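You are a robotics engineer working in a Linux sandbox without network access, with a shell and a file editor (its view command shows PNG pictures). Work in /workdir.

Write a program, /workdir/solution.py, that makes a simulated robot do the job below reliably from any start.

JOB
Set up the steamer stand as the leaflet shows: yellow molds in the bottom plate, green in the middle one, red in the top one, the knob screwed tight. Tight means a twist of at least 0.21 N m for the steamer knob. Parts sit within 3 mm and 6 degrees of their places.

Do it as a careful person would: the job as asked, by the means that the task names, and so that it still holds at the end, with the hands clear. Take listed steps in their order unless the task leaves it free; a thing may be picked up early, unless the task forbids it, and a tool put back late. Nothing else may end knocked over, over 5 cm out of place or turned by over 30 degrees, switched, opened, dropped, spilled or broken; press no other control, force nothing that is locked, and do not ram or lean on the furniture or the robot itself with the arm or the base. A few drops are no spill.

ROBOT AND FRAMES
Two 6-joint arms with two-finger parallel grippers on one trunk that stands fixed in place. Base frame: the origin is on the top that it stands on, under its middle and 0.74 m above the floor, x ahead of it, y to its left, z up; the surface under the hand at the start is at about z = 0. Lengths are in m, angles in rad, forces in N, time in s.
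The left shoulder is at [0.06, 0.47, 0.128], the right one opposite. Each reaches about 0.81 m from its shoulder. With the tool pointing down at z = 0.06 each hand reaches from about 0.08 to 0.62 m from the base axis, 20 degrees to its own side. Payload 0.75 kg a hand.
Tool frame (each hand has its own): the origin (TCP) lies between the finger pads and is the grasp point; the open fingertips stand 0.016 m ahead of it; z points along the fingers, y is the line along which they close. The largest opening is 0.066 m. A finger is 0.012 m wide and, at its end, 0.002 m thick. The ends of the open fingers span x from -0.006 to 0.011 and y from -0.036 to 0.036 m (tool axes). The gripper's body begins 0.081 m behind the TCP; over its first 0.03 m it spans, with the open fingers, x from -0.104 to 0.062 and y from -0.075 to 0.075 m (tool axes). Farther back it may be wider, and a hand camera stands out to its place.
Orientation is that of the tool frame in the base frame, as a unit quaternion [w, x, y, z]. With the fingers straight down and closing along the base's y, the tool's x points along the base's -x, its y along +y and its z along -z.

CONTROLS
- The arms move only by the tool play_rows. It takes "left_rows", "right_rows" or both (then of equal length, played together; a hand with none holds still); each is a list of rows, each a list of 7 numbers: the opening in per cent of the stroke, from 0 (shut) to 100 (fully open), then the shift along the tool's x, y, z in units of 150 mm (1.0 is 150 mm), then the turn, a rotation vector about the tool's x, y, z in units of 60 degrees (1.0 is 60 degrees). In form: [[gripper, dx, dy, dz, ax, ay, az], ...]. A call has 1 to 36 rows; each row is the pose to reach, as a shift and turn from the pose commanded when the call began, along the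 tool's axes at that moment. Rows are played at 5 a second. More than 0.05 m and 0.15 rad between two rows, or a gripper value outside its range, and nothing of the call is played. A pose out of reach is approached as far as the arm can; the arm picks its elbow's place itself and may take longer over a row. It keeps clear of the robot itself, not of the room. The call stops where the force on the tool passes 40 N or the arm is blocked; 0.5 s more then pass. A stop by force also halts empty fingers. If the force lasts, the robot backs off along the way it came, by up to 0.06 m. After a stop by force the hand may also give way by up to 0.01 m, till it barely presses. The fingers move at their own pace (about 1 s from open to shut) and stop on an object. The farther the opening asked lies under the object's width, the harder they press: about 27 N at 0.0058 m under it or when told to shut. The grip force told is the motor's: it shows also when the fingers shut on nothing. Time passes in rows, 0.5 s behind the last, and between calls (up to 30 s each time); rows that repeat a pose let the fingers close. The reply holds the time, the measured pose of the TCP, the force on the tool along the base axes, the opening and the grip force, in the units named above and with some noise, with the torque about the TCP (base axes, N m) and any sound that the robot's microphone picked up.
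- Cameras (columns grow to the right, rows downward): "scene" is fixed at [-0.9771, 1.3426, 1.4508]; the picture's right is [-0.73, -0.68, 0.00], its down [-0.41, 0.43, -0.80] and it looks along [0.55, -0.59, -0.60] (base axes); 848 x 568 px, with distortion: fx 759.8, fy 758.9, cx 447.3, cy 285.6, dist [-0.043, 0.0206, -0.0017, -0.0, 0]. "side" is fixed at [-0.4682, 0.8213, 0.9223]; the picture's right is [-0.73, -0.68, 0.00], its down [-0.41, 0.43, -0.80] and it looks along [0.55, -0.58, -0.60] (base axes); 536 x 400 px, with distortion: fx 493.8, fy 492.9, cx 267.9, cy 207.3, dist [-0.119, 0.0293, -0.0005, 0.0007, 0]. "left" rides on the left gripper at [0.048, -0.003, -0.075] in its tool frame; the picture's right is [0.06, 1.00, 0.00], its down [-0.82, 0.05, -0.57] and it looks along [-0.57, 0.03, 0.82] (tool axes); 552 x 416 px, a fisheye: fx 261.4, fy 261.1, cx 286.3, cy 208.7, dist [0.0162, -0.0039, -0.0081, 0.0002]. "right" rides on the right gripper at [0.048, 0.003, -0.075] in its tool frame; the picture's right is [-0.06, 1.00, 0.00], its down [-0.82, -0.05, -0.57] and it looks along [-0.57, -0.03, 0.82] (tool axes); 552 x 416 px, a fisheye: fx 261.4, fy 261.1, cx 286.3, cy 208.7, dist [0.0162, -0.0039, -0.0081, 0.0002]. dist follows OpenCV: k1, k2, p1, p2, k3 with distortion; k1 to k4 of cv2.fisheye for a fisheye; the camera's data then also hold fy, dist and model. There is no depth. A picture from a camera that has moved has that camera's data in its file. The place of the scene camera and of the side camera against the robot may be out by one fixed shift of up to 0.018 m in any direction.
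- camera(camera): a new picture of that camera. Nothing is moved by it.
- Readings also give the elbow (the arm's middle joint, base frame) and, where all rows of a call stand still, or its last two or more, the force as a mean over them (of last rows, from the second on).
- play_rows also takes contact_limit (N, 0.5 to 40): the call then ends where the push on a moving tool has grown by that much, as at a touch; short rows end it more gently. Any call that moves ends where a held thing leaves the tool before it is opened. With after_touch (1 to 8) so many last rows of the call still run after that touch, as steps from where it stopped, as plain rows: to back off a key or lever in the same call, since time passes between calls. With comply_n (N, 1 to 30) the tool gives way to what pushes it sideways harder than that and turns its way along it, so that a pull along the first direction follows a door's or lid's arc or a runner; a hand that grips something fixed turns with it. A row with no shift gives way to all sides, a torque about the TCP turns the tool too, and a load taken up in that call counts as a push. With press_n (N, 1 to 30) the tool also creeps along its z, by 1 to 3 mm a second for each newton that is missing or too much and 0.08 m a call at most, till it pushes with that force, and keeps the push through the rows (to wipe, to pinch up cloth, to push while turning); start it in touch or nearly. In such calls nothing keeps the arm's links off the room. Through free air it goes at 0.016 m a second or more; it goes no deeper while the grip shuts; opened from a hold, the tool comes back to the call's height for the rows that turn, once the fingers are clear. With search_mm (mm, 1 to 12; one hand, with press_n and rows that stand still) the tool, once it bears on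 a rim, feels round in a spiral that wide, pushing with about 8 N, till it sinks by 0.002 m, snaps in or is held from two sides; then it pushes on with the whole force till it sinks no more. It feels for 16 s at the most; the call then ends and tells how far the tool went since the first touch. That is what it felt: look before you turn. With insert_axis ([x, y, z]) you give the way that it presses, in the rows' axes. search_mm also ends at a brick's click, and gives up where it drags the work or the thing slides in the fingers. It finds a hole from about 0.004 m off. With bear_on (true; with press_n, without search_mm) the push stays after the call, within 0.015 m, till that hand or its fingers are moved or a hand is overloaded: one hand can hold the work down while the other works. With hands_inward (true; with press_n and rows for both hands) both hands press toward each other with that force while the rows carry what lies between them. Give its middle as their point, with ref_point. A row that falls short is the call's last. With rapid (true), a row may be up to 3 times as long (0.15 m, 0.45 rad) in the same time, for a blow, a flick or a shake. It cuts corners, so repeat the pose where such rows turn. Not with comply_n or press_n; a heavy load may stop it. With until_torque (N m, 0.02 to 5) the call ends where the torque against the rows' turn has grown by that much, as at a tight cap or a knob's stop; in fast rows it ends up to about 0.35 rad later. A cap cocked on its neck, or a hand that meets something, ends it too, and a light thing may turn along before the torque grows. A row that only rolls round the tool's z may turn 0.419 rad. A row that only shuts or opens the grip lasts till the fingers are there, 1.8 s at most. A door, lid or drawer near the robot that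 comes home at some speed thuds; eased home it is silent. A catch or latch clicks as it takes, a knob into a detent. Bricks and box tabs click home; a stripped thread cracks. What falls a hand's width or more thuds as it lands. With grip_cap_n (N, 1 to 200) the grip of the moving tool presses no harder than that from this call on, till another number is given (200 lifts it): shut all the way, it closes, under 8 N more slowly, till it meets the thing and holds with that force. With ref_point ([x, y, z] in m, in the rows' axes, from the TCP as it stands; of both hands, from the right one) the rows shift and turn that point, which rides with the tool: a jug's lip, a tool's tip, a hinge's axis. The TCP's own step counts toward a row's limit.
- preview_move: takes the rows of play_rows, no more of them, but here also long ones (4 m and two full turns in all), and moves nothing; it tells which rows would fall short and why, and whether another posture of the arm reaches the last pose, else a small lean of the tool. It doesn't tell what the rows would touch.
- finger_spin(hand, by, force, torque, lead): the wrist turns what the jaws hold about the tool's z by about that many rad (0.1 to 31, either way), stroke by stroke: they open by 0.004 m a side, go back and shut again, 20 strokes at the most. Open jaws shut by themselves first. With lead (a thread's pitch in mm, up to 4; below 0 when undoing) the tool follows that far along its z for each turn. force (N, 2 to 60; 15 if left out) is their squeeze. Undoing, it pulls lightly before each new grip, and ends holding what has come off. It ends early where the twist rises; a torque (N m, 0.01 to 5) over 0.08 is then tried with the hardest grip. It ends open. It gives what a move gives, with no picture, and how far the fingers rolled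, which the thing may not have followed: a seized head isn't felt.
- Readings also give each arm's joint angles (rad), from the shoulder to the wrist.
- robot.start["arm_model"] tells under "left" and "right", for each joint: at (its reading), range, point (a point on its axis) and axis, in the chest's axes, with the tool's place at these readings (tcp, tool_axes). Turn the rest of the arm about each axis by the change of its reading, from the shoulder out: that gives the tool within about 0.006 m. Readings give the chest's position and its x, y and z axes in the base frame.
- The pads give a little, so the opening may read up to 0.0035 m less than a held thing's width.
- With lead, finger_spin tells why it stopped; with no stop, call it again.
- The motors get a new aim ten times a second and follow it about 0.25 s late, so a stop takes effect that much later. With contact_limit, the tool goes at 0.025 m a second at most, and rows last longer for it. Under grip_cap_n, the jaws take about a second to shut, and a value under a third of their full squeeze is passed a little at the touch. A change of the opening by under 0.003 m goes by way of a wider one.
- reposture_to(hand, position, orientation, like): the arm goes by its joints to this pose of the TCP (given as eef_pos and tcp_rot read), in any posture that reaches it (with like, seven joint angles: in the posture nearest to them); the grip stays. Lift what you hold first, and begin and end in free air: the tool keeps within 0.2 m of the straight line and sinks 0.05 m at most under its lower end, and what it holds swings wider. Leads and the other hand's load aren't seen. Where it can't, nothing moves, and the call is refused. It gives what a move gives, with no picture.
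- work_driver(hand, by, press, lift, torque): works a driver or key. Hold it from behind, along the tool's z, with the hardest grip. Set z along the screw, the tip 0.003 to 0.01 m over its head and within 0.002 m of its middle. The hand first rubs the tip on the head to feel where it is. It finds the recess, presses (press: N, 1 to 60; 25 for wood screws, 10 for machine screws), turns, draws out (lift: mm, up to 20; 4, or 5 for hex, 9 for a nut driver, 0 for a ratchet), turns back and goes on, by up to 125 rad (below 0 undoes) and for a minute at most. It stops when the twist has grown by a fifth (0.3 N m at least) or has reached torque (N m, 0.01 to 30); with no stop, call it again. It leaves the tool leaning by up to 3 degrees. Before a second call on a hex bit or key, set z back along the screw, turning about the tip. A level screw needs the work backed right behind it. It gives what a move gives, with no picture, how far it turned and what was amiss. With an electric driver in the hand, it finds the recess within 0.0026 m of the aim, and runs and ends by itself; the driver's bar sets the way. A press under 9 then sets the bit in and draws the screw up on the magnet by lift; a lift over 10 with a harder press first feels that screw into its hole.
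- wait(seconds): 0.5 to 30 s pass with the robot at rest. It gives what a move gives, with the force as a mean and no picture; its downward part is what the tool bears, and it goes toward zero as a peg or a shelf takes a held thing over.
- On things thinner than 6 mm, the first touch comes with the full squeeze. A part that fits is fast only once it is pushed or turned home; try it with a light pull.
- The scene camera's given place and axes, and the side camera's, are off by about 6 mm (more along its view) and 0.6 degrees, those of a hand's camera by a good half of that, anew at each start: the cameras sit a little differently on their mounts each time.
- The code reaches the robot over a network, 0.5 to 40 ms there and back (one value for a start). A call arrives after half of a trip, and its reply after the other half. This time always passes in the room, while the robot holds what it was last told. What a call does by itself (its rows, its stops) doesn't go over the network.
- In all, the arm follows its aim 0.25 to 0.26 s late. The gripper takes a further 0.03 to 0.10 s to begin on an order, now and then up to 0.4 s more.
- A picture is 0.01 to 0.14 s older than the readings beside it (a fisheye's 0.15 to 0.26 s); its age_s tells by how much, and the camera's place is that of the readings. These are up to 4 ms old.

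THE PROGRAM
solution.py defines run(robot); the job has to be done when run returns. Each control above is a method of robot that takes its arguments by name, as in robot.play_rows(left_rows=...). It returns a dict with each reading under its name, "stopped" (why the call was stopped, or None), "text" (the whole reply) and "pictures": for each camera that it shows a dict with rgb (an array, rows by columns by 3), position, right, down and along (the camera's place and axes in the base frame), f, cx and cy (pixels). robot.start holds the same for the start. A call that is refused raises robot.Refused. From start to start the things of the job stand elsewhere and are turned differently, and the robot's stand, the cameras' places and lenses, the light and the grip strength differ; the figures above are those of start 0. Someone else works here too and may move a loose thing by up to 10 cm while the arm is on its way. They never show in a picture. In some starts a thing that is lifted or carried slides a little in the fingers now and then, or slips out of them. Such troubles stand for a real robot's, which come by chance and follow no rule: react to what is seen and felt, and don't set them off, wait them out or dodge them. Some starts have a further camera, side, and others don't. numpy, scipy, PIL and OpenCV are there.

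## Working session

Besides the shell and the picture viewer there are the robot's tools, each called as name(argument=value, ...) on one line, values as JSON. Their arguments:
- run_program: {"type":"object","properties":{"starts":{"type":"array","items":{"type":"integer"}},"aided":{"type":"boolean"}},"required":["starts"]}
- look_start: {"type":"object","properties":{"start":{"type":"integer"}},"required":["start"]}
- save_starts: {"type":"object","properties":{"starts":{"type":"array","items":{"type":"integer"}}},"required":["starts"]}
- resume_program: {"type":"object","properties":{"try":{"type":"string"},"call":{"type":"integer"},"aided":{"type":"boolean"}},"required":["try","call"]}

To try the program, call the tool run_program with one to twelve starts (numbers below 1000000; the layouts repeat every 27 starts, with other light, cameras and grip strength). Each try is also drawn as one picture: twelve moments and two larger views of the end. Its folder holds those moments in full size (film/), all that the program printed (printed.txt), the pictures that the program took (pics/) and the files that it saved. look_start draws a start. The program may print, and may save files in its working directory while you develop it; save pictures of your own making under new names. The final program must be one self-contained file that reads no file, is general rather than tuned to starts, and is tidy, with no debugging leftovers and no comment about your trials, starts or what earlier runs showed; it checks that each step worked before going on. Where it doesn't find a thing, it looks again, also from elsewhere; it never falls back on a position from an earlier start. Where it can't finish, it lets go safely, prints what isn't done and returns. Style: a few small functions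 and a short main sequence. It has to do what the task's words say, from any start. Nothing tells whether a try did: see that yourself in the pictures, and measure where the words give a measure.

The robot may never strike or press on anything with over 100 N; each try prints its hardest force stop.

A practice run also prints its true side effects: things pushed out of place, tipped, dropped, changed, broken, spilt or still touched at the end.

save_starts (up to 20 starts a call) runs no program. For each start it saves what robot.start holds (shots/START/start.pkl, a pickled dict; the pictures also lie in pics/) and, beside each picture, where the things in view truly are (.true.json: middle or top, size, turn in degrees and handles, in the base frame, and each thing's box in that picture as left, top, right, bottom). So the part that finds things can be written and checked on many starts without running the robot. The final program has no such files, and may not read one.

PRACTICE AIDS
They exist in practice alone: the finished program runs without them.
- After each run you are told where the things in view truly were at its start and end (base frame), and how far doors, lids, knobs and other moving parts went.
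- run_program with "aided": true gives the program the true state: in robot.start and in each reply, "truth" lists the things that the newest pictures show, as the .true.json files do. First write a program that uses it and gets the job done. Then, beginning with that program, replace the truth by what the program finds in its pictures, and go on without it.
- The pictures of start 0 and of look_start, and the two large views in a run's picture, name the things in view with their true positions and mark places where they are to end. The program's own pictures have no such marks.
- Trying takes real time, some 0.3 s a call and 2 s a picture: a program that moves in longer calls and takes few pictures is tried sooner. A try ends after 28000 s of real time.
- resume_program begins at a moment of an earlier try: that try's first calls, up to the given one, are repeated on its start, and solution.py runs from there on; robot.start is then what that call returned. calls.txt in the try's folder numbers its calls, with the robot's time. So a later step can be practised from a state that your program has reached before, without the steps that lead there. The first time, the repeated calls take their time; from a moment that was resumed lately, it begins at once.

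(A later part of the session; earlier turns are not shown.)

```bash
cd /workdir && cat src/e_parts.py src/f_bench.py; cat dev/log.py; cat sum.sh tr.sh build.sh
```

```text
# ---------------------------------------------------------------- finding the parts

def attitudes(tilts, step, turns=0):
    """A part tipped by each of the tilts toward bearings about `step` apart, and turned (degrees)."""
    tipped = [pose(turn=t * DEG * ring(1, 0, 1 + int(360 * np.sin(t * DEG) / step))[:, :3]) for t in tilts]
    return (np.concatenate(tipped)[:, None] @ sweep(rz=turns)).reshape(-1, 4, 4)


def grips(height, sides, leans):
    return up(height) @ grip_pose(*grid(sides, leans).T)


def beads(radius, z, size):
    return np.c_[ring(radius - size, z, 10)[:, :3], np.full(10, size)]


Kind = namedtuple("Kind", "name count model colour rest attitudes posts balls width grips period enough")
FOOT = Kind("foot", 1, partial(stand_outline, 0, []), PLAIN, 0, attitudes(np.arange(0, 8, 1.5), 1.5), [(0.058, 0.005), (0.01, COLLAR), (0.004, ROD)],
            beads(0.058, 0.003, 0.003), 0.008, grips(0.15, 0, (-30, -40)), 10, 0.5)
PLATE = Kind("plate", 3, plate_outline, PLAIN, 0.011, attitudes((0, 8), 8, wrap(np.arange(0, 120, 6), 120)), [(0.066, 0), (0.009, 0.042)],
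             np.vstack([beads(r, 0.004, 0.012) for r in (0.066, 0.046, 0.024)]), 0.018,
             grips(0.026, spread(15, 7.5), (-35, -40)), 120, 0.55)
CAP = Kind("knob", 1, knob_outline, DARK, 0.036, attitudes((0, 95), 15, wrap(np.arange(0, 45, 9), 45)), [(0.016, 0.007)],
           grid(0, 0, (-0.02, 0), 0.012), 0.031, grips(-0.001, 22.5, (-25, -30, -35)), 45, 0.7)
MOLDS = [Kind(name + " mold", 3, partial(mold_outline, colour), colour, 0.022, attitudes(range(0, 181, 15), 17), [(0.022, 0.013)],
              beads(0.02, -0.005, 0.009), 0.042, grips(0.0085, 0, range(-30, -76, -5)), 10, 0.4)
         for name, colour in (("yellow", YELLOW), ("green", GREEN), ("red", RED))]

Part = namedtuple("Part", "kind pose support")


def disc(radius):
    return np.vstack([ring(k * radius, 0, 12)[:, :3] for k in (0.5, 0.75, 0.95)])


def locate(views, kind, guess):
    """The part that lies within a few millimetres of a place: upright, unless it clearly looks tipped.
    A wrong colour, or missing from the last picture, counts against its support."""
    scale = max(1, 0.25 / norm(place(guess) - place(views[-1].camera)))
    trials = pose(place(guess)) @ sweep(spread(8, 2), spread(8, 2), spread(6, 6 / len(views))) @ kind.attitudes[:, None]
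    scores = 0.05 * kind.attitudes[:, 2:3, 2]
    for view in views:
        field = view.field(1.5 * scale)
        scores = scores + np.array([view.match(field, kind.model, poses) for poses in trials]) / len(views)
    reaches = np.rint([4 * scale, 3 * scale, 2 * scale, 3, 2, 2])
    poses = [fit(views, kind.model, trials[i, scores[i].argmax()], 0.005, turn, reaches)[0]
             for i, turn in [(0, 0.005), *product(np.argsort(-scores.max(1))[:8], [0.2])]]
    supports = np.array([[fit([view], kind.model, T, 0.0003, 1e-4, (3, 2))[1] for view in views] for T in poses])
    choice = np.argmax(supports.mean(1) - 0.15 * np.sqrt([tilt(T) for T in poses]))
    share = max(view.share(kind.colour, apply(poses[choice], disc(kind.posts[0][0]))[None])[0] for view in views)
    support = min(supports[choice].mean(), 3 * supports[choice, -1])
    return Part(kind, poses[choice], support * (min(1, share / 0.45) if kind.colour else 1))


def spot(views, kind, places):
    """The parts of one kind that the pictures show at any of these places."""
    view, radius = views[0], kind.posts[0][0]
    scores = view.match(view.field(2), lambda eye: ring(radius, 0.002, 48), places) - 0.3
    if kind.colour:
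        inner, outer = [view.share(kind.colour, apply(places, points)) for points in (disc(radius), ring(1.5 * radius, 0, 12)[:, :3])]
        scores = (scores + inner - outer / 2 - 0.4) * (inner > 0.3)
    parts = []
    for _ in range(kind.count + 3):
        if scores.max() > 0:
            guess = places[scores.argmax()]
            parts.append(locate(views, kind, guess))
            scores[gap(places, guess) < min(1.5 * radius, 0.04)] = 0
    return sorted((part for part in parts if part.support > kind.enough), key=lambda part: part.support)


def cover(view, kind, T):
    """Leave out of a picture what a part hides."""
    if kind is PLATE:
        view.hide(*[apply(T, ring(r, 0, 24, centre)[:, :3]) for r, centre in [(0.066, (0, 0)), *product([0.018], HOLES[:, :2, 3])]])
    profile = grid(0.009, (0, 0.042)) if kind is PLATE else KNOB if kind is CAP else MOLD
    for z in np.linspace(*profile[[0, -1], 1], 15):
        view.hide(apply(T, ring(np.interp(z, profile[:, 1], profile[:, 0]), z, 16)[:, :3]))


def look_in_hand(arm):
    """Find how the load sits in the fingers now. Gives the picture, less what the load hides."""
    view, kind = arm.look(), arm.load.kind
    slides = arm.tool @ pose(PAD) @ sweep(spread(8, 1), spread(2, 1), spread(8, 2), 0, spread(18, 3)) @ pose(-PAD) @ arm.held
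    fits = [fit([view], kind.model, T, 0.004, turn, (10, 8, 6, 4, 3, 2, 2))
            for T, turn in ((arm.tool @ arm.held, 0.005), (best([view], kind.model, slides, 3), 0.1))]
    T, support = fits[int(fits[1][1] > fits[0][1] + 0.05)]
    trace('in hand', kind.name, T, 'slid', fmt(inv(arm.tool @ arm.held) @ T), [round(f[1], 2) for f in fits], arm.opening)
    if support < 0.3 or abs(arm.opening - kind.width) > 0.006:
        raise Trouble(f"the {kind.name} does not sit well in the fingers")
    arm.held = inv(arm.tool) @ T
    cover(view, kind, T)
    return view


# ---------------------------------------------------------------- the bench and what lies on it

FIXTURES = [(0, 0, 9, 0.01), (0, 0, 0.057, 0.12), (0, 0, 0.035, 2)]     # the table with its boards, the trunk
LOOKOUTS = [(0.21, 0.32, 180), (0.36, 0.3, 180), (0.3, 0.12, 160), (0.42, 0.32, 90), (0.42, 0.2, 20),
            (0.26, 0.22, 0), (0.32, 0.46, 200), (0.19, 0.14, 150)]
HOVER = 0.035


def around(T, height, reach, step):
    """Level places at a height, up to so many millimetres from a pose."""
    return pose((*T[:2, 3], height)) @ sweep(spread(reach, step), spread(reach, step))


class Bench:
    """Both arms, and what is known of the parts."""

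    def __init__(self, robot):
        self.arms = self.left, self.right = Arm(robot, "left"), Arm(robot, "right")
        self.loose = []
        self.bearing = None                                     # the heading that all plates are given
        self.stand, self.plates, self.filled = None, 0, []      # filled: the top plate's holes that hold a mold

    def seats(self):
        return self.stand @ up(deck(self.plates)) @ HOLES

    def fitted(self):
        """The uppermost parts of the stand."""
        if self.stand is None:
            return []
        top = [(PLATE, self.stand @ up(deck(self.plates)))] if self.plates else []
        return [(FOOT, self.stand), *top, *product([MOLDS[self.plates - 1]], self.seats()[self.filled])]

    def posts(self, arm, ahead):
        """Obstacles as upright cylinders. Past `ahead` room is left for the leaflet, which leans back."""
        posts = [(*T[:2, 3], radius, T[2, 3] + top * abs(T[2, 2]) + radius * np.sin(tilt(T)))
                 for kind, T, *_ in self.loose + self.fitted() for radius, top in kind.posts]
        posts += [(*other.shoulder[:2], 0.105, 0.19) for other in self.arms]
        posts += [(*other.tool[:2, 3], 0.1, 2) for other in self.arms if other is not arm]
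        posts += [(9 + max(0.43, ahead) + z / 2, 0, 9, z + 0.02) for z in np.arange(0, 0.25, 0.03)]
        return np.array(FIXTURES + posts)

    def go(self, arm, goal):
        margin = 0.09 if arm.load and arm.load.kind is PLATE else 0.04
        arm.travel(goal, self.posts(arm, max(arm.tool[0, 3], goal[0, 3]) + margin))
        return arm

    def lookout(self, arm, number=0):
        """Go high over the arm's own side of the bench. At the first place it is out of the other's way."""
        x, y, side = np.multiply(LOOKOUTS[number], (1, *[np.sign(arm.shoulder[1])] * 2))
        goal = pose((x, y, 0.235)) @ grip_pose(side, 0)
        return arm if agree(arm.tool, goal, 0.01, 5) else self.go(arm, goal)

    def use(self, arm):
        self.lookout(self.right if arm is self.left else self.left)
        return arm

    def circle(self, arm, T, count):
        """Pictures of the stand from postures as unlike as can be, one by one."""
        sides, leans = grid(range(0, 360, 15), (-30, -10, 10)).T
        back = pose(np.outer(0.08 - 0.0015 * leans, (1, 0, 0)))
        poses = pose((*T[:2, 3], 0.235)) @ about_z(sides * DEG) @ back @ grip_pose(0, leans)
        ratings = self.use(arm).rate(poses, STROKE, self.posts(arm, T[0, 3] + 0.07), 0.01)
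        arm.grip, q = STROKE, arm.joints(poses) * (1, 1, 1, 2, 1, 0.3)
        unlike = (9 + leans / 30 - abs(q[:, 5])) * (ratings >= min(0.8, ratings.max()))
        for _ in range(count):
            choice = unlike.argmax()
            unlike = np.minimum(unlike, norm(q - q[choice], axis=1))
            yield self.go(arm, poses[choice]).look()

    def peer(self, arm, T):
        """Two pictures of what a tool pose would grip: from above and, if there is room, from just over it."""
        tops = pose(place(up(0.075) @ T)) @ grip_pose(*grid(range(0, 360, 15), (-10, 5, 20)).T)
        hover, posts = up(HOVER) @ T, self.posts(arm, T[0, 3] + 0.04)
        ratings = arm.rate(tops, arm.grip, posts, 0.01) - 0.1 * norm(arm.joints(tops) - arm.joints(T), axis=1)
        top = tops[np.argmax(ratings + 0.3 * tops[:, 2, 0])]
        if agree(arm.tool, hover, 0.012, 5):
            return [arm.look(), self.go(arm, top).look()][::-1]
        if arm.rate(hover[None], arm.grip, posts, 0)[0] < 0:
            hover = tops[np.argmax(ratings - 0.3 * tops[:, :3, 0] @ top[:3, 0])]
        return [self.go(arm, goal).look() for goal in (top, hover)]

    def forget(self, part):
        self.loose = [old for old in self.loose if old.kind is not part.kind or gap(old.pose, part.pose) > 0.03]

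    def enter(self, part):
        self.forget(part)
        self.loose.append(part)

    def note(self, views, kind, places=None):
        """Enter the loose parts of a kind that the pictures show."""
        if places is None:
            places = up(kind.rest) @ sweep(range(0, 560, 4), spread(320, 4) + 1000 * views[0].camera[1, 3])
        parts = [part for part in spot(views, kind, places)
                 if not any(other is kind and gap(T, part.pose) < 0.03 for other, T in self.fitted())]
        for part in parts:
            self.enter(part)
            trace('seen', kind.name, part.pose, round(part.support, 2))
        return parts

    def survey(self):
        """Look over the whole bench afresh. Gives the pictures."""
        views = [self.lookout(self.use(arm), number).look() for arm in self.arms for number in (1, 0)]
        self.loose = [part for part in self.loose if part.kind is FOOT]
        for view, kind in [*product(views[:2], [PLATE]), *product(views[2:], [CAP, *MOLDS[max(0, self.plates - 1):]])]:
            self.note([view], kind)
        return views

    def find(self, kind):
        """A loose part of this kind, looked for from more places if none is known."""
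        arms = self.arms[::-1] if kind.colour else self.arms
        for arm, number in product(arms, range(len(LOOKOUTS))):
            if not any(part.kind is kind for part in self.loose):
                self.note([self.lookout(self.use(arm), number).look()], kind)
        parts = [part for part in self.loose if part.kind is kind]
        if not parts:
            raise Trouble(f"no {kind.name} is to be seen")
        return min(parts, key=lambda part: abs(part.pose[1, 3]) + tilt(part.pose) / 2 - part.support / 5)

    def look_again(self, arm, part, grip):
        """The part where it lies now, seen from close by."""
        views = self.peer(arm, part.pose @ grip)
        self.forget(part)
        now = locate(views, part.kind, part.pose)
        trace('again', part.kind.name, now.pose, round(now.support, 2))
        if now.support > 0.35:
            self.loose.append(now)
            return now
        near = self.note(views[:1], part.kind, around(part.pose, part.kind.rest, 120, 3))
        if not near:
            raise Trouble(f"the {part.kind.name} is no longer there")
        return min(near, key=lambda other: gap(other.pose, part.pose))

    def sight_stand(self, views, turns, *elsewhere):
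        """Bring the stand's pose up to date. It may have turned by so many degrees; with 0, for pictures
        that show little of it, its height is kept too."""
        model, loose = partial(stand_outline, self.plates, self.filled), turns > 0
        turns *= self.plates > 0
        trials = sweep(spread(12, 1), spread(12, 1), spread(2 * loose, 2), rz=heading(self.stand) / DEG + spread(turns, 3))
        doubt = (0.003, 0.003, 0.002 if loose else 1e-5), (0.003, 0.003, 0.05 if turns else 1e-5)
        fits = [fit(views, model, best(views, model, pose(place(T)) @ trials, 2.5), *doubt) for T in (self.stand, *elsewhere)]
        T, support = max(fits, key=lambda result: result[1])
        trace('stand', self.plates, T, self.filled, round(support, 2))
        if support < 0.22:
            raise Trouble("the stand is not where it was")
        self.stand = T

    def find_stand(self, arm):
        """Find the stand again, even if it was moved. Gives the picture."""
        rim = ring(0.066, deck(self.plates), 48) if self.plates else ring(0.058, 0.004, 48)
        for view in self.circle(arm, self.stand, 4):
            with suppress(Trouble):
                self.sight_stand([view], 45, best([view], lambda eye: rim, around(self.stand, 0, 120, 3), 2))
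                return view
        raise Trouble("the stand is not to be seen")

    def inspect(self, arm):
        """See which molds are in the stand's top plate or lie on it."""
        view, kind = self.find_stand(arm), MOLDS[self.plates - 1]
        shares = view.share(kind.colour, apply(self.seats(), ring(0.015, 0.006, 24)[:, :3]))
        trace('shares', shares.round(2))
        self.filled = [hole for hole in self.filled if shares[hole] > 0.4]
        self.note([view], kind, around(self.stand, deck(self.plates) + 0.01, 70, 2))
        for hole in set(np.flatnonzero(shares > 0.4)) - set(self.filled):
            self.enter(Part(kind, self.seats()[hole], 1))


import pickle,sys,time
LOG=[]
def _save(): pickle.dump(LOG,open('views.pkl','wb'))
def _picture(self):
    r=self.robot.camera(camera=self.name); p=r['pictures'][self.name]; self.truth=r.get('truth')
    f=sys._getframe(2)
    LOG.append(dict(lens={k:v for k,v in p.items() if k!='rgb'},hand=self.name,tool=self.tool,mount=self.mount,opening=self.opening,truth=self.truth,tag=f.f_code.co_name,t=self.reply['t'],load=self.load and self.load.kind.name,held=self.held,marks=[],offsets=self.offsets))
    _save()
    return p
Arm.picture=_picture
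def fmt(T): return f'{(place(T)*1000).round(1)} t{(T[:2,2]/DEG).round(1)}{"" if T[2,2]>0 else "INV"} h{heading(T)/DEG:.1f}'
np.set_printoptions(linewidth=200,suppress=True,precision=4,legacy='1.25')
TR=open('trace.txt','w')
def trace(*a):
    if LOG:
        for x in a:
            if isinstance(x,np.ndarray) and x.shape==(4,4): LOG[-1]['marks'].append((a[0],a[1] if isinstance(a[1],(str,int)) else None,x)); _save()
    print(len(LOG)-1,*[fmt(x) if isinstance(x,np.ndarray) and x.shape==(4,4) else round(float(x),4) if isinstance(x,(float,np.floating)) else x for x in a],file=TR,flush=True)
def verdict(robot):
    T={}
    for c in ('scene','left','right'):
        for t in robot.camera(camera=c).get('truth') or []: T[t['name'],tuple(t['centre'])]=t
        if not T: return
    T=list(T.values()); F=[t for t in T if t['name']=='steamer foot'][0]; c0=np.array([*F['centre'][:2],0])
    for n in ('steamer foot','steamer plate','batter mold','steamer knob'):
        print('END',n[-5:],*[f"r{1000*np.hypot(*(t['centre']-c0)[:2]):.0f} z{1000*t['centre'][2]:.0f} t{t['tilt']}"+(f" y{t['yaw']%(120 if 'pl' in n else 360):.0f}" if 'mold' not in n else '')+';' for t in sorted(T,key=lambda t:t['centre'][2]) if t['name']==n],file=TR,flush=True)
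PLAYS=[]; _play=Arm.play
def play(self,commands,**o):
    q0=self.angles.copy(); c0=self.joints(self.command)
    try: _play(self,commands,**o)
    finally: PLAYS.append(dict(hand=self.name,q0=q0,c0=c0,c=self.joints(commands),q=self.angles,load=self.load and self.load.kind.name,tag=[sys._getframe(i).f_code.co_name for i in (1,2,3,4)],reply={k:v for k,v in self.reply.items() if k not in('truth','pictures')},view=len(LOG),want=getattr(self,'want',None),sag=self.sag.copy(),offsets=self.offsets))
_follow=Arm.follow
def follow(self,q,**o): self.want=q[-1]; _follow(self,q,**o)
Arm.play=play; Arm.follow=follow
_run=run
def run(robot):
    try: _run(robot)
    except Exception as e:
        import traceback; trace('CRASH',traceback.format_exc()[-900:] if not isinstance(e,Trouble) else e)
    verdict(robot); pickle.dump(PLAYS,open('plays.pkl','wb')); trace('cpu',time.process_time())
#!/bin/sh
date; for d in /workdir/runs/$1*; do echo $(basename $d) $(grep TROUBLE $d/trace.txt | cut -d' ' -f1 | uniq); grep -E "CRASH|Error" $d/trace.txt | cut -c1-170; grep -E "END p|END  k" $d/trace.txt | cut -c5- | tr '\n' ' '; grep "END  m" $d/trace.txt | tr ';' '\n' | grep -vE "r(38|39|40|41|42) z(32|33|77|78|122|123) t[01]$" | tr '\n' ';'; echo; echo ' line' $(grep ' line ' $d/trace.txt | awk '{printf "%.0f ",$3}'); grep torques $d/trace.txt | tr -s ' '; done
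#!/bin/sh
awk -v a=$2 -v b=$3 '$1>=a && $1<=b' /workdir/runs/$1/trace.txt | grep -vE " seen |^END|${4:-XXX}" | sed 's/in hand \([a-z ]*\)\[.*slid/in hand \1 slid/; s/seated.*off/seated off/; s/ mold//' | tr -s ' ' | cut -c1-130
#!/bin/sh
cd /workdir; cat src/*.py dev/log.py $1 > solution.py; python3 -m py_compile solution.py; rm -rf __pycache__
```

run_program(starts=[0,37,15,8,1,4,11,13], aided=true)

```text
start 0: the program ran to its end; ended at 867 s after 420 calls; force stops 0; side effects: st plate0 is still touched; picture: runs/025_start0/film.png
truly, at the start (base frame, m): steamer foot middle [0.223, 0.068, 0.091], turned 30.0 degrees; steamer plate middle [0.217, 0.468, 0.033], turned -179.0 degrees; batter mold middle [0.245, -0.101, 0.024], turned -95.0 degrees; batter mold middle [0.302, -0.241, 0.024], turned -95.0 degrees; batter mold middle [0.378, -0.18, 0.024], turned -95.0 degrees; steamer plate middle [0.201, 0.259, 0.033], turned 29.0 degrees; batter mold middle [0.239, -0.167, 0.024], turned -95.0 degrees; batter mold middle [0.315, -0.107, 0.024], turned -95.0 degrees; batter mold middle [0.372, -0.247, 0.024], turned -95.0 degrees; steamer plate middle [0.399, 0.347, 0.033], turned -32.0 degrees; batter mold middle [0.233, -0.234, 0.024], turned -95.0 degrees; batter mold middle [0.309, -0.174, 0.024], turned -95.0 degrees; batter mold middle [0.404, -0.101, 0.024], turned -109.0 degrees; steamer knob middle [0.296, -0.311, 0.028], turned -95.0 degrees; steamer mold board middle [0.305, -0.207, 0.005], turned -95.0 degrees; steamer stand leaflet middle [0.586, -0.038, 0.133], turned -87.0 degrees
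truly, at the end (base frame, m): steamer foot middle [0.223, 0.068, 0.091], turned 30.0 degrees; steamer plate middle [0.217, 0.47, 0.038], turned 19.0 degrees; batter mold middle [0.196, 0.099, 0.033], turned -102.0 degrees; batter mold middle [0.262, 0.077, 0.033], turned 89.0 degrees; batter mold middle [0.21, 0.031, 0.033], turned -25.0 degrees; steamer plate middle [0.222, 0.068, 0.053], turned 101.0 degrees; batter mold middle [0.262, 0.076, 0.078], turned -94.0 degrees; batter mold middle [0.197, 0.098, 0.078], turned -59.0 degrees; batter mold middle [0.21, 0.032, 0.078], turned 35.0 degrees; steamer plate middle [0.223, 0.068, 0.098], turned -19.0 degrees; batter mold middle [0.233, -0.234, 0.024], turned -95.0 degrees; batter mold middle [0.309, -0.174, 0.024], turned -95.0 degrees; batter mold middle [0.404, -0.101, 0.024], turned -109.0 degrees; steamer knob middle [0.296, -0.311, 0.028], turned -95.0 degrees; steamer plate board middle [0.333, 0.349, 0.005], turned -92.0 degrees; shipping label middle [0.245, 0.67, 0.075], turned -90.0 degrees
Trouble: the yellow mold does not sit in its hole
Trouble: the stand is not where it was
Trouble: the left arm stopped: out of reach
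Trouble: the left arm stopped: out of reach
Trouble: the left arm stopped: out of reach
Trouble: the left arm stopped: out of reach
Trouble: the left arm stopped: out of reach
Not done: plate 3, red molds, knob
Trouble: the left arm stopped: out of reach
Trouble: the left arm stopped: out of reach
Trouble: the left arm stopped: out of reach
Trouble: the left arm stopped: out of reach
Trouble: the left arm stopped: out of reach
Trouble: the left arm stopped: out of reach

start 37: the program ran to its end; ended at 1585 s after 802 calls; force stops 0; side effects: none; picture: runs/025_start37/film.png
truly, at the start (base frame, m): steamer foot middle [0.349, -0.004, 0.091], turned -153.0 degrees; steamer plate middle [0.211, 0.444, 0.033], turned 93.0 degrees; batter mold middle [0.27, -0.141, 0.024], turned -96.0 degrees; batter mold middle [0.326, -0.282, 0.024], turned -96.0 degrees; batter mold middle [0.44, -0.223, 0.024], turned -41.0 degrees; steamer plate middle [0.301, 0.216, 0.032], turned -4.0 degrees; batter mold middle [0.263, -0.208, 0.024], turned -96.0 degrees; batter mold middle [0.34, -0.149, 0.024], turned -96.0 degrees; batter mold middle [0.395, -0.289, 0.024], turned -96.0 degrees; steamer plate middle [0.475, 0.396, 0.033], turned 83.0 degrees; batter mold middle [0.256, -0.275, 0.024], turned -96.0 degrees; batter mold middle [0.333, -0.215, 0.024], turned -96.0 degrees; batter mold middle [0.467, -0.152, 0.018], turned 98.0 degrees; steamer knob middle [0.337, -0.346, 0.028], turned 38.0 degrees; steamer mold board middle [0.329, -0.248, 0.005], turned -96.0 degrees; steamer stand leaflet middle [0.612, 0.043, 0.133], turned -92.0 degrees
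truly, at the end (base frame, m): steamer foot middle [0.268, 0.055, 0.091], turned -162.0 degrees; steamer plate middle [0.268, 0.055, 0.142], turned -143.0 degrees; batter mold middle [0.245, 0.088, 0.032], turned -83.0 degrees; batter mold middle [0.252, 0.019, 0.032], turned -22.0 degrees; batter mold middle [0.308, 0.059, 0.033], turned 114.0 degrees; steamer plate middle [0.268, 0.055, 0.052], turned 96.0 degrees; batter mold middle [0.308, 0.06, 0.077], turned 40.0 degrees; batter mold middle [0.244, 0.087, 0.077], turned -176.0 degrees; batter mold middle [0.253, 0.018, 0.077], turned 20.0 degrees; steamer plate middle [0.269, 0.055, 0.097], turned 98.0 degrees; batter mold middle [0.244, 0.087, 0.122], turned 129.0 degrees; batter mold middle [0.252, 0.018, 0.122], turned 18.0 degrees; batter mold middle [0.308, 0.059, 0.122], turned -136.0 degrees; steamer knob middle [0.268, 0.055, 0.182], turned 0.0 degrees; steamer mold board middle [0.329, -0.248, 0.005], turned -96.0 degrees; steamer plate board middle [0.348, 0.369, 0.005], turned -87.0 degrees
Trouble: the green mold does not sit in its hole
Trouble: the right arm stopped: stopped in row 6 (right hand): the held thing left the tool; the commanded pose is now the measured one

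start 15: the program ran to its end; ended at 1459 s after 672 calls; force stops 0; side effects: none; picture: runs/025_start15/film.png
truly, at the start (base frame, m): steamer foot middle [0.158, 0.048, 0.091], turned 43.0 degrees; steamer plate middle [0.276, 0.394, 0.033], turned -90.0 degrees; batter mold middle [0.172, -0.148, 0.014], turned 83.0 degrees; batter mold middle [0.339, -0.279, 0.024], turned -88.0 degrees; batter mold middle [0.468, -0.207, 0.018], turned 148.0 degrees; steamer plate middle [0.276, 0.246, 0.033], turned -90.0 degrees; batter mold middle [0.267, -0.214, 0.024], turned -88.0 degrees; batter mold middle [0.288, -0.15, 0.024], turned 159.0 degrees; batter mold middle [0.409, -0.277, 0.024], turned -88.0 degrees; steamer plate middle [0.406, 0.32, 0.033], turned -30.0 degrees; batter mold middle [0.269, -0.281, 0.024], turned -88.0 degrees; batter mold middle [0.337, -0.212, 0.024], turned -88.0 degrees; batter mold middle [0.405, -0.143, 0.024], turned -88.0 degrees; steamer knob middle [0.341, -0.35, 0.028], turned -88.0 degrees; steamer mold board middle [0.338, -0.245, 0.005], turned -88.0 degrees; steamer plate board middle [0.34, 0.32, 0.005], turned -90.0 degrees
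truly, at the end (base frame, m): steamer foot middle [0.232, 0.046, 0.091], turned 50.0 degrees; steamer plate middle [0.232, 0.046, 0.142], turned -25.0 degrees; batter mold middle [0.209, 0.079, 0.033], turned 88.0 degrees; batter mold middle [0.273, 0.049, 0.032], turned 80.0 degrees; batter mold middle [0.216, 0.01, 0.033], turned -76.0 degrees; steamer plate middle [0.232, 0.046, 0.052], turned -25.0 degrees; batter mold middle [0.272, 0.049, 0.077], turned -90.0 degrees; batter mold middle [0.209, 0.078, 0.077], turned 76.0 degrees; batter mold middle [0.215, 0.009, 0.077], turned -50.0 degrees; steamer plate middle [0.232, 0.046, 0.097], turned -145.0 degrees; batter mold middle [0.216, 0.009, 0.122], turned -144.0 degrees; batter mold middle [0.272, 0.049, 0.122], turned 53.0 degrees; batter mold middle [0.208, 0.078, 0.122], turned -72.0 degrees; steamer knob middle [0.232, 0.046, 0.182], turned 12.0 degrees; steamer plate board middle [0.34, 0.32, 0.005], turned -90.0 degrees; steamer mold board middle [0.338, -0.245, 0.005], turned -88.0 degrees
Trouble: the right hand met something

start 8: the program ran to its end; ended at 1484 s after 732 calls; force stops 0; side effects: none; picture: runs/025_start8/film.png
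truly, at the start (base frame, m): steamer foot middle [0.391, 0.038, 0.091], turned 162.0 degrees; steamer plate middle [0.278, 0.373, 0.033], turned -98.0 degrees; batter mold middle [0.248, -0.199, 0.024], turned -80.0 degrees; batter mold middle [0.329, -0.323, 0.024], turned 172.0 degrees; batter mold middle [0.397, -0.242, 0.024], turned -80.0 degrees; steamer plate middle [0.182, 0.151, 0.031], turned -121.0 degrees; batter mold middle [0.259, -0.266, 0.024], turned -80.0 degrees; batter mold middle [0.317, -0.188, 0.024], turned -80.0 degrees; batter mold middle [0.408, -0.308, 0.024], turned -80.0 degrees; steamer plate middle [0.396, 0.281, 0.033], turned -38.0 degrees; batter mold middle [0.27, -0.332, 0.024], turned -80.0 degrees; batter mold middle [0.328, -0.254, 0.024], turned -80.0 degrees; batter mold middle [0.386, -0.176, 0.024], turned -80.0 degrees; steamer knob middle [0.351, -0.39, 0.028], turned -80.0 degrees; steamer mold board middle [0.333, -0.286, 0.005], turned -80.0 degrees; steamer plate board middle [0.33, 0.291, 0.005], turned -98.0 degrees
truly, at the end (base frame, m): steamer foot middle [0.282, 0.043, 0.091], turned 153.0 degrees; steamer plate middle [0.282, 0.043, 0.142], turned -31.0 degrees; batter mold middle [0.263, 0.078, 0.032], turned -72.0 degrees; batter mold middle [0.261, 0.009, 0.032], turned -45.0 degrees; batter mold middle [0.321, 0.043, 0.033], turned 42.0 degrees; steamer plate middle [0.282, 0.043, 0.052], turned -31.0 degrees; batter mold middle [0.262, 0.078, 0.077], turned -50.0 degrees; batter mold middle [0.261, 0.009, 0.077], turned 9.0 degrees; batter mold middle [0.322, 0.043, 0.077], turned -40.0 degrees; steamer plate middle [0.282, 0.043, 0.097], turned -151.0 degrees; batter mold middle [0.262, 0.009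, 0.122], turned 59.0 degrees; batter mold middle [0.323, 0.043, 0.122], turned -81.0 degrees; batter mold middle [0.264, 0.078, 0.122], turned -60.0 degrees; steamer knob middle [0.282, 0.043, 0.182], turned -42.0 degrees; steamer plate board middle [0.33, 0.291, 0.005], turned -98.0 degrees; steamer mold board middle [0.333, -0.286, 0.005], turned -80.0 degrees

start 1: the program ran to its end; ended at 1614 s after 757 calls; force stops 0; side effects: none; picture: runs/025_start1/film.png
truly, at the start (base frame, m): steamer foot middle [0.206, 0.064, 0.091], turned -96.0 degrees; steamer plate middle [0.226, 0.444, 0.033], turned -90.0 degrees; batter mold middle [0.221, -0.062, 0.024], turned -101.0 degrees; batter mold middle [0.264, -0.207, 0.024], turned -101.0 degrees; batter mold middle [0.346, -0.154, 0.024], turned -101.0 degrees; steamer plate middle [0.226, 0.296, 0.033], turned -90.0 degrees; batter mold middle [0.208, -0.128, 0.024], turned -101.0 degrees; batter mold middle [0.29, -0.075, 0.024], turned -101.0 degrees; batter mold middle [0.333, -0.22, 0.024], turned -101.0 degrees; steamer plate middle [0.356, 0.37, 0.033], turned -30.0 degrees; batter mold middle [0.195, -0.193, 0.024], turned -101.0 degrees; batter mold middle [0.277, -0.141, 0.024], turned -101.0 degrees; batter mold middle [0.409, -0.096, 0.019], turned 108.0 degrees; steamer knob middle [0.25, -0.276, 0.028], turned -101.0 degrees; steamer mold board middle [0.271, -0.173, 0.005], turned -101.0 degrees; steamer stand leaflet middle [0.556, 0.072, 0.133], turned -90.0 degrees
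truly, at the end (base frame, m): steamer foot middle [0.281, 0.048, 0.091], turned -118.0 degrees; steamer plate middle [0.282, 0.048, 0.142], turned -36.0 degrees; batter mold middle [0.264, 0.082, 0.033], turned -143.0 degrees; batter mold middle [0.258, 0.015, 0.032], turned -9.0 degrees; batter mold middle [0.321, 0.045, 0.032], turned -98.0 degrees; steamer plate middle [0.281, 0.047, 0.052], turned -34.0 degrees; batter mold middle [0.321, 0.044, 0.077], turned -106.0 degrees; batter mold middle [0.264, 0.084, 0.077], turned 135.0 degrees; batter mold middle [0.259, 0.015, 0.077], turned -31.0 degrees; steamer plate middle [0.282, 0.048, 0.097], turned -154.0 degrees; batter mold middle [0.322, 0.044, 0.122], turned 11.0 degrees; batter mold middle [0.265, 0.085, 0.122], turned -56.0 degrees; batter mold middle [0.258, 0.016, 0.122], turned -153.0 degrees; steamer knob middle [0.281, 0.048, 0.182], turned 136.0 degrees; steamer plate board middle [0.29, 0.37, 0.005], turned -90.0 degrees; steamer mold board middle [0.271, -0.173, 0.005], turned -101.0 degrees
Trouble: the stand is not where it was
Trouble: the green mold does not sit in its hole
Trouble: the right arm has no clear way

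start 4: the program ran to its end; ended at 1326 s after 638 calls; force stops 0; side effects: none; picture: runs/025_start4/film.png
truly, at the start (base frame, m): steamer foot middle [0.176, 0.076, 0.091], turned 109.0 degrees; steamer plate middle [0.226, 0.394, 0.033], turned -90.0 degrees; batter mold middle [0.166, -0.129, 0.024], turned 174.0 degrees; batter mold middle [0.253, -0.285, 0.024], turned -98.0 degrees; batter mold middle [0.387, -0.231, 0.018], turned 167.0 degrees; steamer plate middle [0.226, 0.246, 0.033], turned -90.0 degrees; batter mold middle [0.192, -0.209, 0.024], turned -98.0 degrees; batter mold middle [0.271, -0.153, 0.024], turned -98.0 degrees; batter mold middle [0.322, -0.295, 0.024], turned -98.0 degrees; steamer plate middle [0.356, 0.32, 0.033], turned -30.0 degrees; batter mold middle [0.183, -0.276, 0.024], turned -98.0 degrees; batter mold middle [0.262, -0.219, 0.024], turned -98.0 degrees; batter mold middle [0.34, -0.162, 0.024], turned -98.0 degrees; steamer knob middle [0.243, -0.356, 0.028], turned -98.0 degrees; steamer mold board middle [0.257, -0.252, 0.005], turned -98.0 degrees; steamer stand leaflet middle [0.567, 0.016, 0.133], turned -89.0 degrees
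truly, at the end (base frame, m): steamer foot middle [0.248, 0.061, 0.091], turned 97.0 degrees; steamer plate middle [0.248, 0.062, 0.142], turned -29.0 degrees; batter mold middle [0.229, 0.096, 0.033], turned 165.0 degrees; batter mold middle [0.289, 0.061, 0.032], turned 83.0 degrees; batter mold middle [0.228, 0.027, 0.032], turned -168.0 degrees; steamer plate middle [0.248, 0.062, 0.052], turned -30.0 degrees; batter mold middle [0.29, 0.061, 0.077], turned -106.0 degrees; batter mold middle [0.228, 0.097, 0.077], turned 144.0 degrees; batter mold middle [0.227, 0.026, 0.077], turned -118.0 degrees; steamer plate middle [0.248, 0.061, 0.097], turned -150.0 degrees; batter mold middle [0.229, 0.026, 0.122], turned 169.0 degrees; batter mold middle [0.288, 0.062, 0.122], turned 65.0 degrees; batter mold middle [0.227, 0.095, 0.122], turned 146.0 degrees; steamer knob middle [0.248, 0.061, 0.182], turned 145.0 degrees; steamer plate board middle [0.29, 0.32, 0.005], turned -90.0 degrees; steamer mold board middle [0.257, -0.252, 0.005], turned -98.0 degrees

start 11: the program ran to its end; ended at 1385 s after 666 calls; force stops 0; side effects: none; picture: runs/025_start11/film.png
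truly, at the start (base frame, m): steamer foot middle [0.149, 0.068, 0.091], turned -48.0 degrees; steamer plate middle [0.277, 0.419, 0.033], turned -88.0 degrees; batter mold middle [0.241, -0.189, 0.024], turned -80.0 degrees; batter mold middle [0.333, -0.31, 0.024], turned -80.0 degrees; batter mold middle [0.441, -0.217, 0.018], turned -89.0 degrees; steamer plate middle [0.282, 0.271, 0.033], turned -88.0 degrees; batter mold middle [0.253, -0.255, 0.024], turned -80.0 degrees; batter mold middle [0.31, -0.178, 0.024], turned -80.0 degrees; batter mold middle [0.402, -0.298, 0.024], turned -80.0 degrees; steamer plate middle [0.409, 0.349, 0.033], turned -28.0 degrees; batter mold middle [0.264, -0.321, 0.024], turned -80.0 degrees; batter mold middle [0.322, -0.244, 0.024], turned -80.0 degrees; batter mold middle [0.379, -0.166, 0.024], turned -80.0 degrees; steamer knob middle [0.345, -0.38, 0.028], turned -80.0 degrees; steamer mold board middle [0.327, -0.276, 0.005], turned -80.0 degrees; steamer stand leaflet middle [0.608, 0.03, 0.133], turned -89.0 degrees
truly, at the end (base frame, m): steamer foot middle [0.228, 0.063, 0.091], turned -37.0 degrees; steamer plate middle [0.228, 0.062, 0.142], turned -18.0 degrees; batter mold middle [0.201, 0.092, 0.033], turned -59.0 degrees; batter mold middle [0.267, 0.071, 0.032], turned -81.0 degrees; batter mold middle [0.215, 0.025, 0.033], turned 14.0 degrees; steamer plate middle [0.228, 0.063, 0.052], turned -18.0 degrees; batter mold middle [0.202, 0.093, 0.077], turned -39.0 degrees; batter mold middle [0.267, 0.072, 0.077], turned -80.0 degrees; batter mold middle [0.217, 0.025, 0.077], turned -130.0 degrees; steamer plate middle [0.228, 0.063, 0.097], turned -138.0 degrees; batter mold middle [0.217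, 0.024, 0.122], turned 51.0 degrees; batter mold middle [0.267, 0.07, 0.122], turned -54.0 degrees; batter mold middle [0.202, 0.092, 0.122], turned -49.0 degrees; steamer knob middle [0.228, 0.063, 0.182], turned -130.0 degrees; steamer mold board middle [0.327, -0.276, 0.005], turned -80.0 degrees; steamer plate board middle [0.343, 0.347, 0.005], turned -88.0 degrees

start 13: the program ran to its end; ended at 1326 s after 633 calls; force stops 0; side effects: none; picture: runs/025_start13/film.png
truly, at the start (base frame, m): steamer foot middle [0.388, 0.033, 0.091], turned -112.0 degrees; steamer plate middle [0.276, 0.394, 0.033], turned -90.0 degrees; batter mold middle [0.252, -0.158, 0.024], turned -87.0 degrees; batter mold middle [0.329, -0.289, 0.024], turned -87.0 degrees; batter mold middle [0.395, -0.218, 0.024], turned -87.0 degrees; steamer plate middle [0.209, 0.237, 0.033], turned 1.0 degrees; batter mold middle [0.256, -0.225, 0.024], turned -87.0 degrees; batter mold middle [0.322, -0.155, 0.024], turned -87.0 degrees; batter mold middle [0.399, -0.285, 0.024], turned -87.0 degrees; steamer plate middle [0.406, 0.32, 0.033], turned -30.0 degrees; batter mold middle [0.259, -0.292, 0.024], turned -87.0 degrees; batter mold middle [0.325, -0.222, 0.024], turned -87.0 degrees; batter mold middle [0.392, -0.151, 0.024], turned -87.0 degrees; steamer knob middle [0.332, -0.359, 0.028], turned -87.0 degrees; steamer mold board middle [0.327, -0.255, 0.005], turned -87.0 degrees; steamer plate board middle [0.34, 0.32, 0.005], turned -90.0 degrees
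truly, at the end (base frame, m): steamer foot middle [0.273, 0.048, 0.091], turned -126.0 degrees; steamer plate middle [0.273, 0.047, 0.142], turned -28.0 degrees; batter mold middle [0.251, 0.081, 0.032], turned 147.0 degrees; batter mold middle [0.255, 0.012, 0.033], turned 32.0 degrees; batter mold middle [0.314, 0.05, 0.032], turned 76.0 degrees; steamer plate middle [0.274, 0.047, 0.052], turned 93.0 degrees; batter mold middle [0.314, 0.05, 0.077], turned -88.0 degrees; batter mold middle [0.252, 0.082, 0.077], turned -73.0 degrees; batter mold middle [0.256, 0.012, 0.077], turned 4.0 degrees; steamer plate middle [0.274, 0.048, 0.097], turned -147.0 degrees; batter mold middle [0.254, 0.012, 0.122], turned -155.0 degrees; batter mold middle [0.313, 0.049, 0.122], turned -77.0 degrees; batter mold middle [0.251, 0.081, 0.122], turned -75.0 degrees; steamer knob middle [0.273, 0.048, 0.182], turned -33.0 degrees; steamer plate board middle [0.34, 0.32, 0.005], turned -90.0 degrees; steamer mold board middle [0.327, -0.255, 0.005], turned -87.0 degrees
```

```bash
cd /workdir && ./sum.sh 025; cp solution.py old/solution_025.py; cp -r src old/src_025; tail -40 runs/025_start0/trace.txt | cut -c1-150
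```

```text
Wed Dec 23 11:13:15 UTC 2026
025_start0 40 99
plate r402 z38 t1 y19; r1 z53 t0 y101; r0 z98 t0 y101;  knob r386 z28 t0 y265; END  mold r302 z24 t0; r257 z24 t0; r248 z24 t0;;
 line 1 -5 1 -0 0
025_start1 28 103 129
plate r1 z52 t0 y86; r1 z97 t0 y86; r1 z142 t0 y84;  knob r0 z182 t0 y136; ;
 line -0 1 -1 3 1 0 2
173 torques 0.055 [0.32 0.3 0.36 0.3 0.42 0.42] [-0.6, 0.4, 9.8] 0.0311
025_start11
plate r0 z52 t0 y102; r0 z97 t0 y102; r1 z142 t0 y102;  knob r0 z182 t0 y230; ;
 line 0 -6 -1 -5 0 0 -1 4 0
143 torques 0.095 [0.19 0.26 0.26 0.36 0.31 0.4 0.38] [-0.3, -1.4, 13.8] 0.0312
025_start13
plate r1 z52 t0 y93; r1 z97 t0 y93; r1 z142 t0 y92;  knob r0 z182 t0 y327; ;
 line 0 0 -5 0 0 1 -0
138 torques 0.09 [0.26 0.32 0.36 0.3 0.25 0.24 0.24 0.33 0.37 0.44 0.39] [2.3, -3.0, 13.4] 0.0312
025_start15 44
plate r0 z52 t0 y95; r0 z97 t0 y95; r0 z142 t0 y95;  knob r0 z182 t0 y12; ;
 line 0 9 -1 -0 -0 -0 -3 -0
158 torques 0.0725 [0.23 0.32 0.31 0.32 0.39 0.43] [-2.0, 0.2, 11.6] 0.0316
025_start37 71 132
plate r0 z52 t0 y96; r1 z97 t0 y98; r0 z142 t0 y97;  knob r0 z182 t0 y0; ;
 line 1 1 -0 -2 -0 -0
162 torques 0.0725 [0.21 0.3 0.21 0.24 0.34 0.33 0.42 0.36] [-0.2, 0.0, 13.2] 0.0311
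025_start4
plate r1 z52 t0 y90; r0 z97 t0 y90; r1 z142 t0 y91;  knob r0 z182 t0 y145; ;
 line 0 -0 -0 0 0 -1
137 torques 0.045 [0.24 0.3 0.32 0.34 0.3 0.29 0.3 0.34 0.4 0.44] [-3.0, 0.7, 10.2] 0.0312
025_start8
plate r0 z52 t0 y89; r0 z97 t0 y89; r0 z142 t0 y89;  knob r0 z182 t0 y318; ;
 line -0 -0 -1 -0 -4 0 0
144 torques 0.0975 [0.2 0.23 0.28 0.33 0.36 0.36 0.42] [-2.1, 1.1, 8.9] 0.0315
81 stand 2 [224.3  70.3  -0.8] t[-0.1  0. ] h-109.5 [2] 0.81
81 down True [ 0.3 -0.4  4.2]
83 seated green mold [262.5  79.2  75.9] t[ 0.7 -1.8] h-0.0 off [-0.6  1.8 -1.3] t[ 0.5 -1.9] h-10.5 0.54
83 plan green mold 0 0.92 0.95
85 again green mold [ 374.4 -245.2   25. ] t[-1.7  0.9] h0.2 0.65
85 plan green mold 0 0.92 0.95
87 again green mold [ 374.3 -244.8   25.3] t[-1.5  1. ] h-0.3 0.61
88 in hand green mold [ 374.2 -243.7   53.2] t[-1.2  0.7] h-0.6 slid [ 0.3 -0.3 -0.6] t[ 0.1 -0.1] h-0.0 [0.54, 0.57] 0.0422
89 in hand green mold [210.5  31.4 114.3] t[1.3 1.2] h130.3 slid [-1.   0.8  0.5] t[ 0.1 -1.9] h-0.0 [0.49, 0.55] 0.0418
89 stand 2 [224.2  70.3  -0.9] t[0.1 0. ] h-109.2 [2, 1] 0.63
89 down True [-0.4  0.   5.6]
91 seated green mold [211.2  33.9  76.8] t[ 0.1 -0.2] h-0.0 off [-1.2 -0.4 -0.4] t[0.3 0.1] h109.2 0.65
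92 stand 2 [224.3  69.9  -2.9] t[0.  0.1] h-109.4 [2, 1, 0] 0.51
92 shares [0.95 0.95 1.  ]
93 stand 2 [224.4  70.7  -2.1] t[-0.  -0.1] h-108.6 [2, 1, 0] 0.55
93 line 0.4333
94 stand 2 [224.4  71.   -2.1] t[ 0.  -0.1] h-108.6 [2, 1, 0] 0.57
94 plan plate 1 0.74 0.97
96 again plate [215.6 469.6  11. ] t[ 0.7 -0.2] h-28.6 0.93
97 in hand plate [216.4 472.   38.3] t[-3.  -0.2] h-23.0 slid [1.8 0.6 1.1] t[-3.5 -1.1] h6.3 [0.18, 0.78] 0.0167
98 in hand plate [124.4  46.7 205.9] t[ 11.1 -18.3] h10.9 slid [-3.5  9.4 -1.8] t[  7.1 -19.7] h-0.7 [0.11, 0.82] 0.016
99 in hand plate [218.3  81.6 199.5] t[ 10.7 -18.3] h10.5 slid [ 0.1  0.  -0.1] t[0. 0.] h0.1 [0.8, 0.79] 0.016
99 stand 2 [224.4  71.3  -2.1] t[-0.  0.] h-108.6 [2, 1, 0] 0.19
99 TROUBLE the stand is not where it was
99 TROUBLE the left arm stopped: out of reach
99 TROUBLE the left arm stopped: out of reach
99 TROUBLE the left arm stopped: out of reach
99 TROUBLE the left arm stopped: out of reach
99 TROUBLE the left arm stopped: out of reach
99 TROUBLE the left arm stopped: out of reach
99 TROUBLE the left arm stopped: out of reach
99 TROUBLE the left arm stopped: out of reach
99 TROUBLE the left arm stopped: out of reach
99 TROUBLE the left arm stopped: out of reach
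99 TROUBLE the left arm stopped: out of reach
END  foot r0 z91 t0 y30;
END plate r402 z38 t1 y19; r1 z53 t0 y101; r0 z98 t0 y101;
END  mold r302 z24 t0; r257 z24 t0; r248 z24 t0; r41 z33 t0; r40 z33 t0; r39 z33 t0; r40 z78 t0; r40 z78 t0; r38 z78 t0;
END  knob r386 z28 t0 y265;
99 cpu 205.6692
```

```bash
cd /workdir && cat dev/pl.py; python3 dev/pl.py 025_start0 96 101 2>&1 | cut -c1-220 | head -50
```

```text
from t10 import *
import sys
run,a,z=sys.argv[1],int(sys.argv[2]),int(sys.argv[3]); b=bench_for(0)
for n,p in enumerate(pickle.load(open(f'../runs/{run}/plays.pkl','rb'))):
    if a<=p['view']-1<=z:
        A=getattr(b,p['hand']); h=p['hand']
        print(n,p['view']-1,h[0],'/'.join(p['tag'][1:4]),len(p['c']),'want',(place(A.forward(p['want']))*1000).round(),'miss',(place(A.forward(p['q']+p['offsets'])-A.forward(p['want']))*1000).round(1),'q',p['q'].round(2),'F',p['reply'][h+'_force'],p['reply'][h+'_opening'],(p['reply']['stopped'] or '')[:60], 'SHORT' if 'short' in p['reply']['text'] else '')
Traceback (most recent call last):
  File "/workdir/dev/pl.py", line 3, in <module>
    run,a,z=sys.argv[1],int(sys.argv[2]),int(sys.argv[3]); b=bench_for(0)
                                                             ~~~~~~~~~^^^
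  File "/workdir/dev/t10.py", line 6, in bench_for
    r=Rb(); r.start=pickle.load(open(f'../shots/{s}/start.pkl','rb')); b=Bench(r); T=truth(s)
                                ~~~~^^^^^^^^^^^^^^^^^^^^^^^^^^^^^^^^
FileNotFoundError: [Errno 2] No such file or directory: '../shots/0/start.pkl'
```

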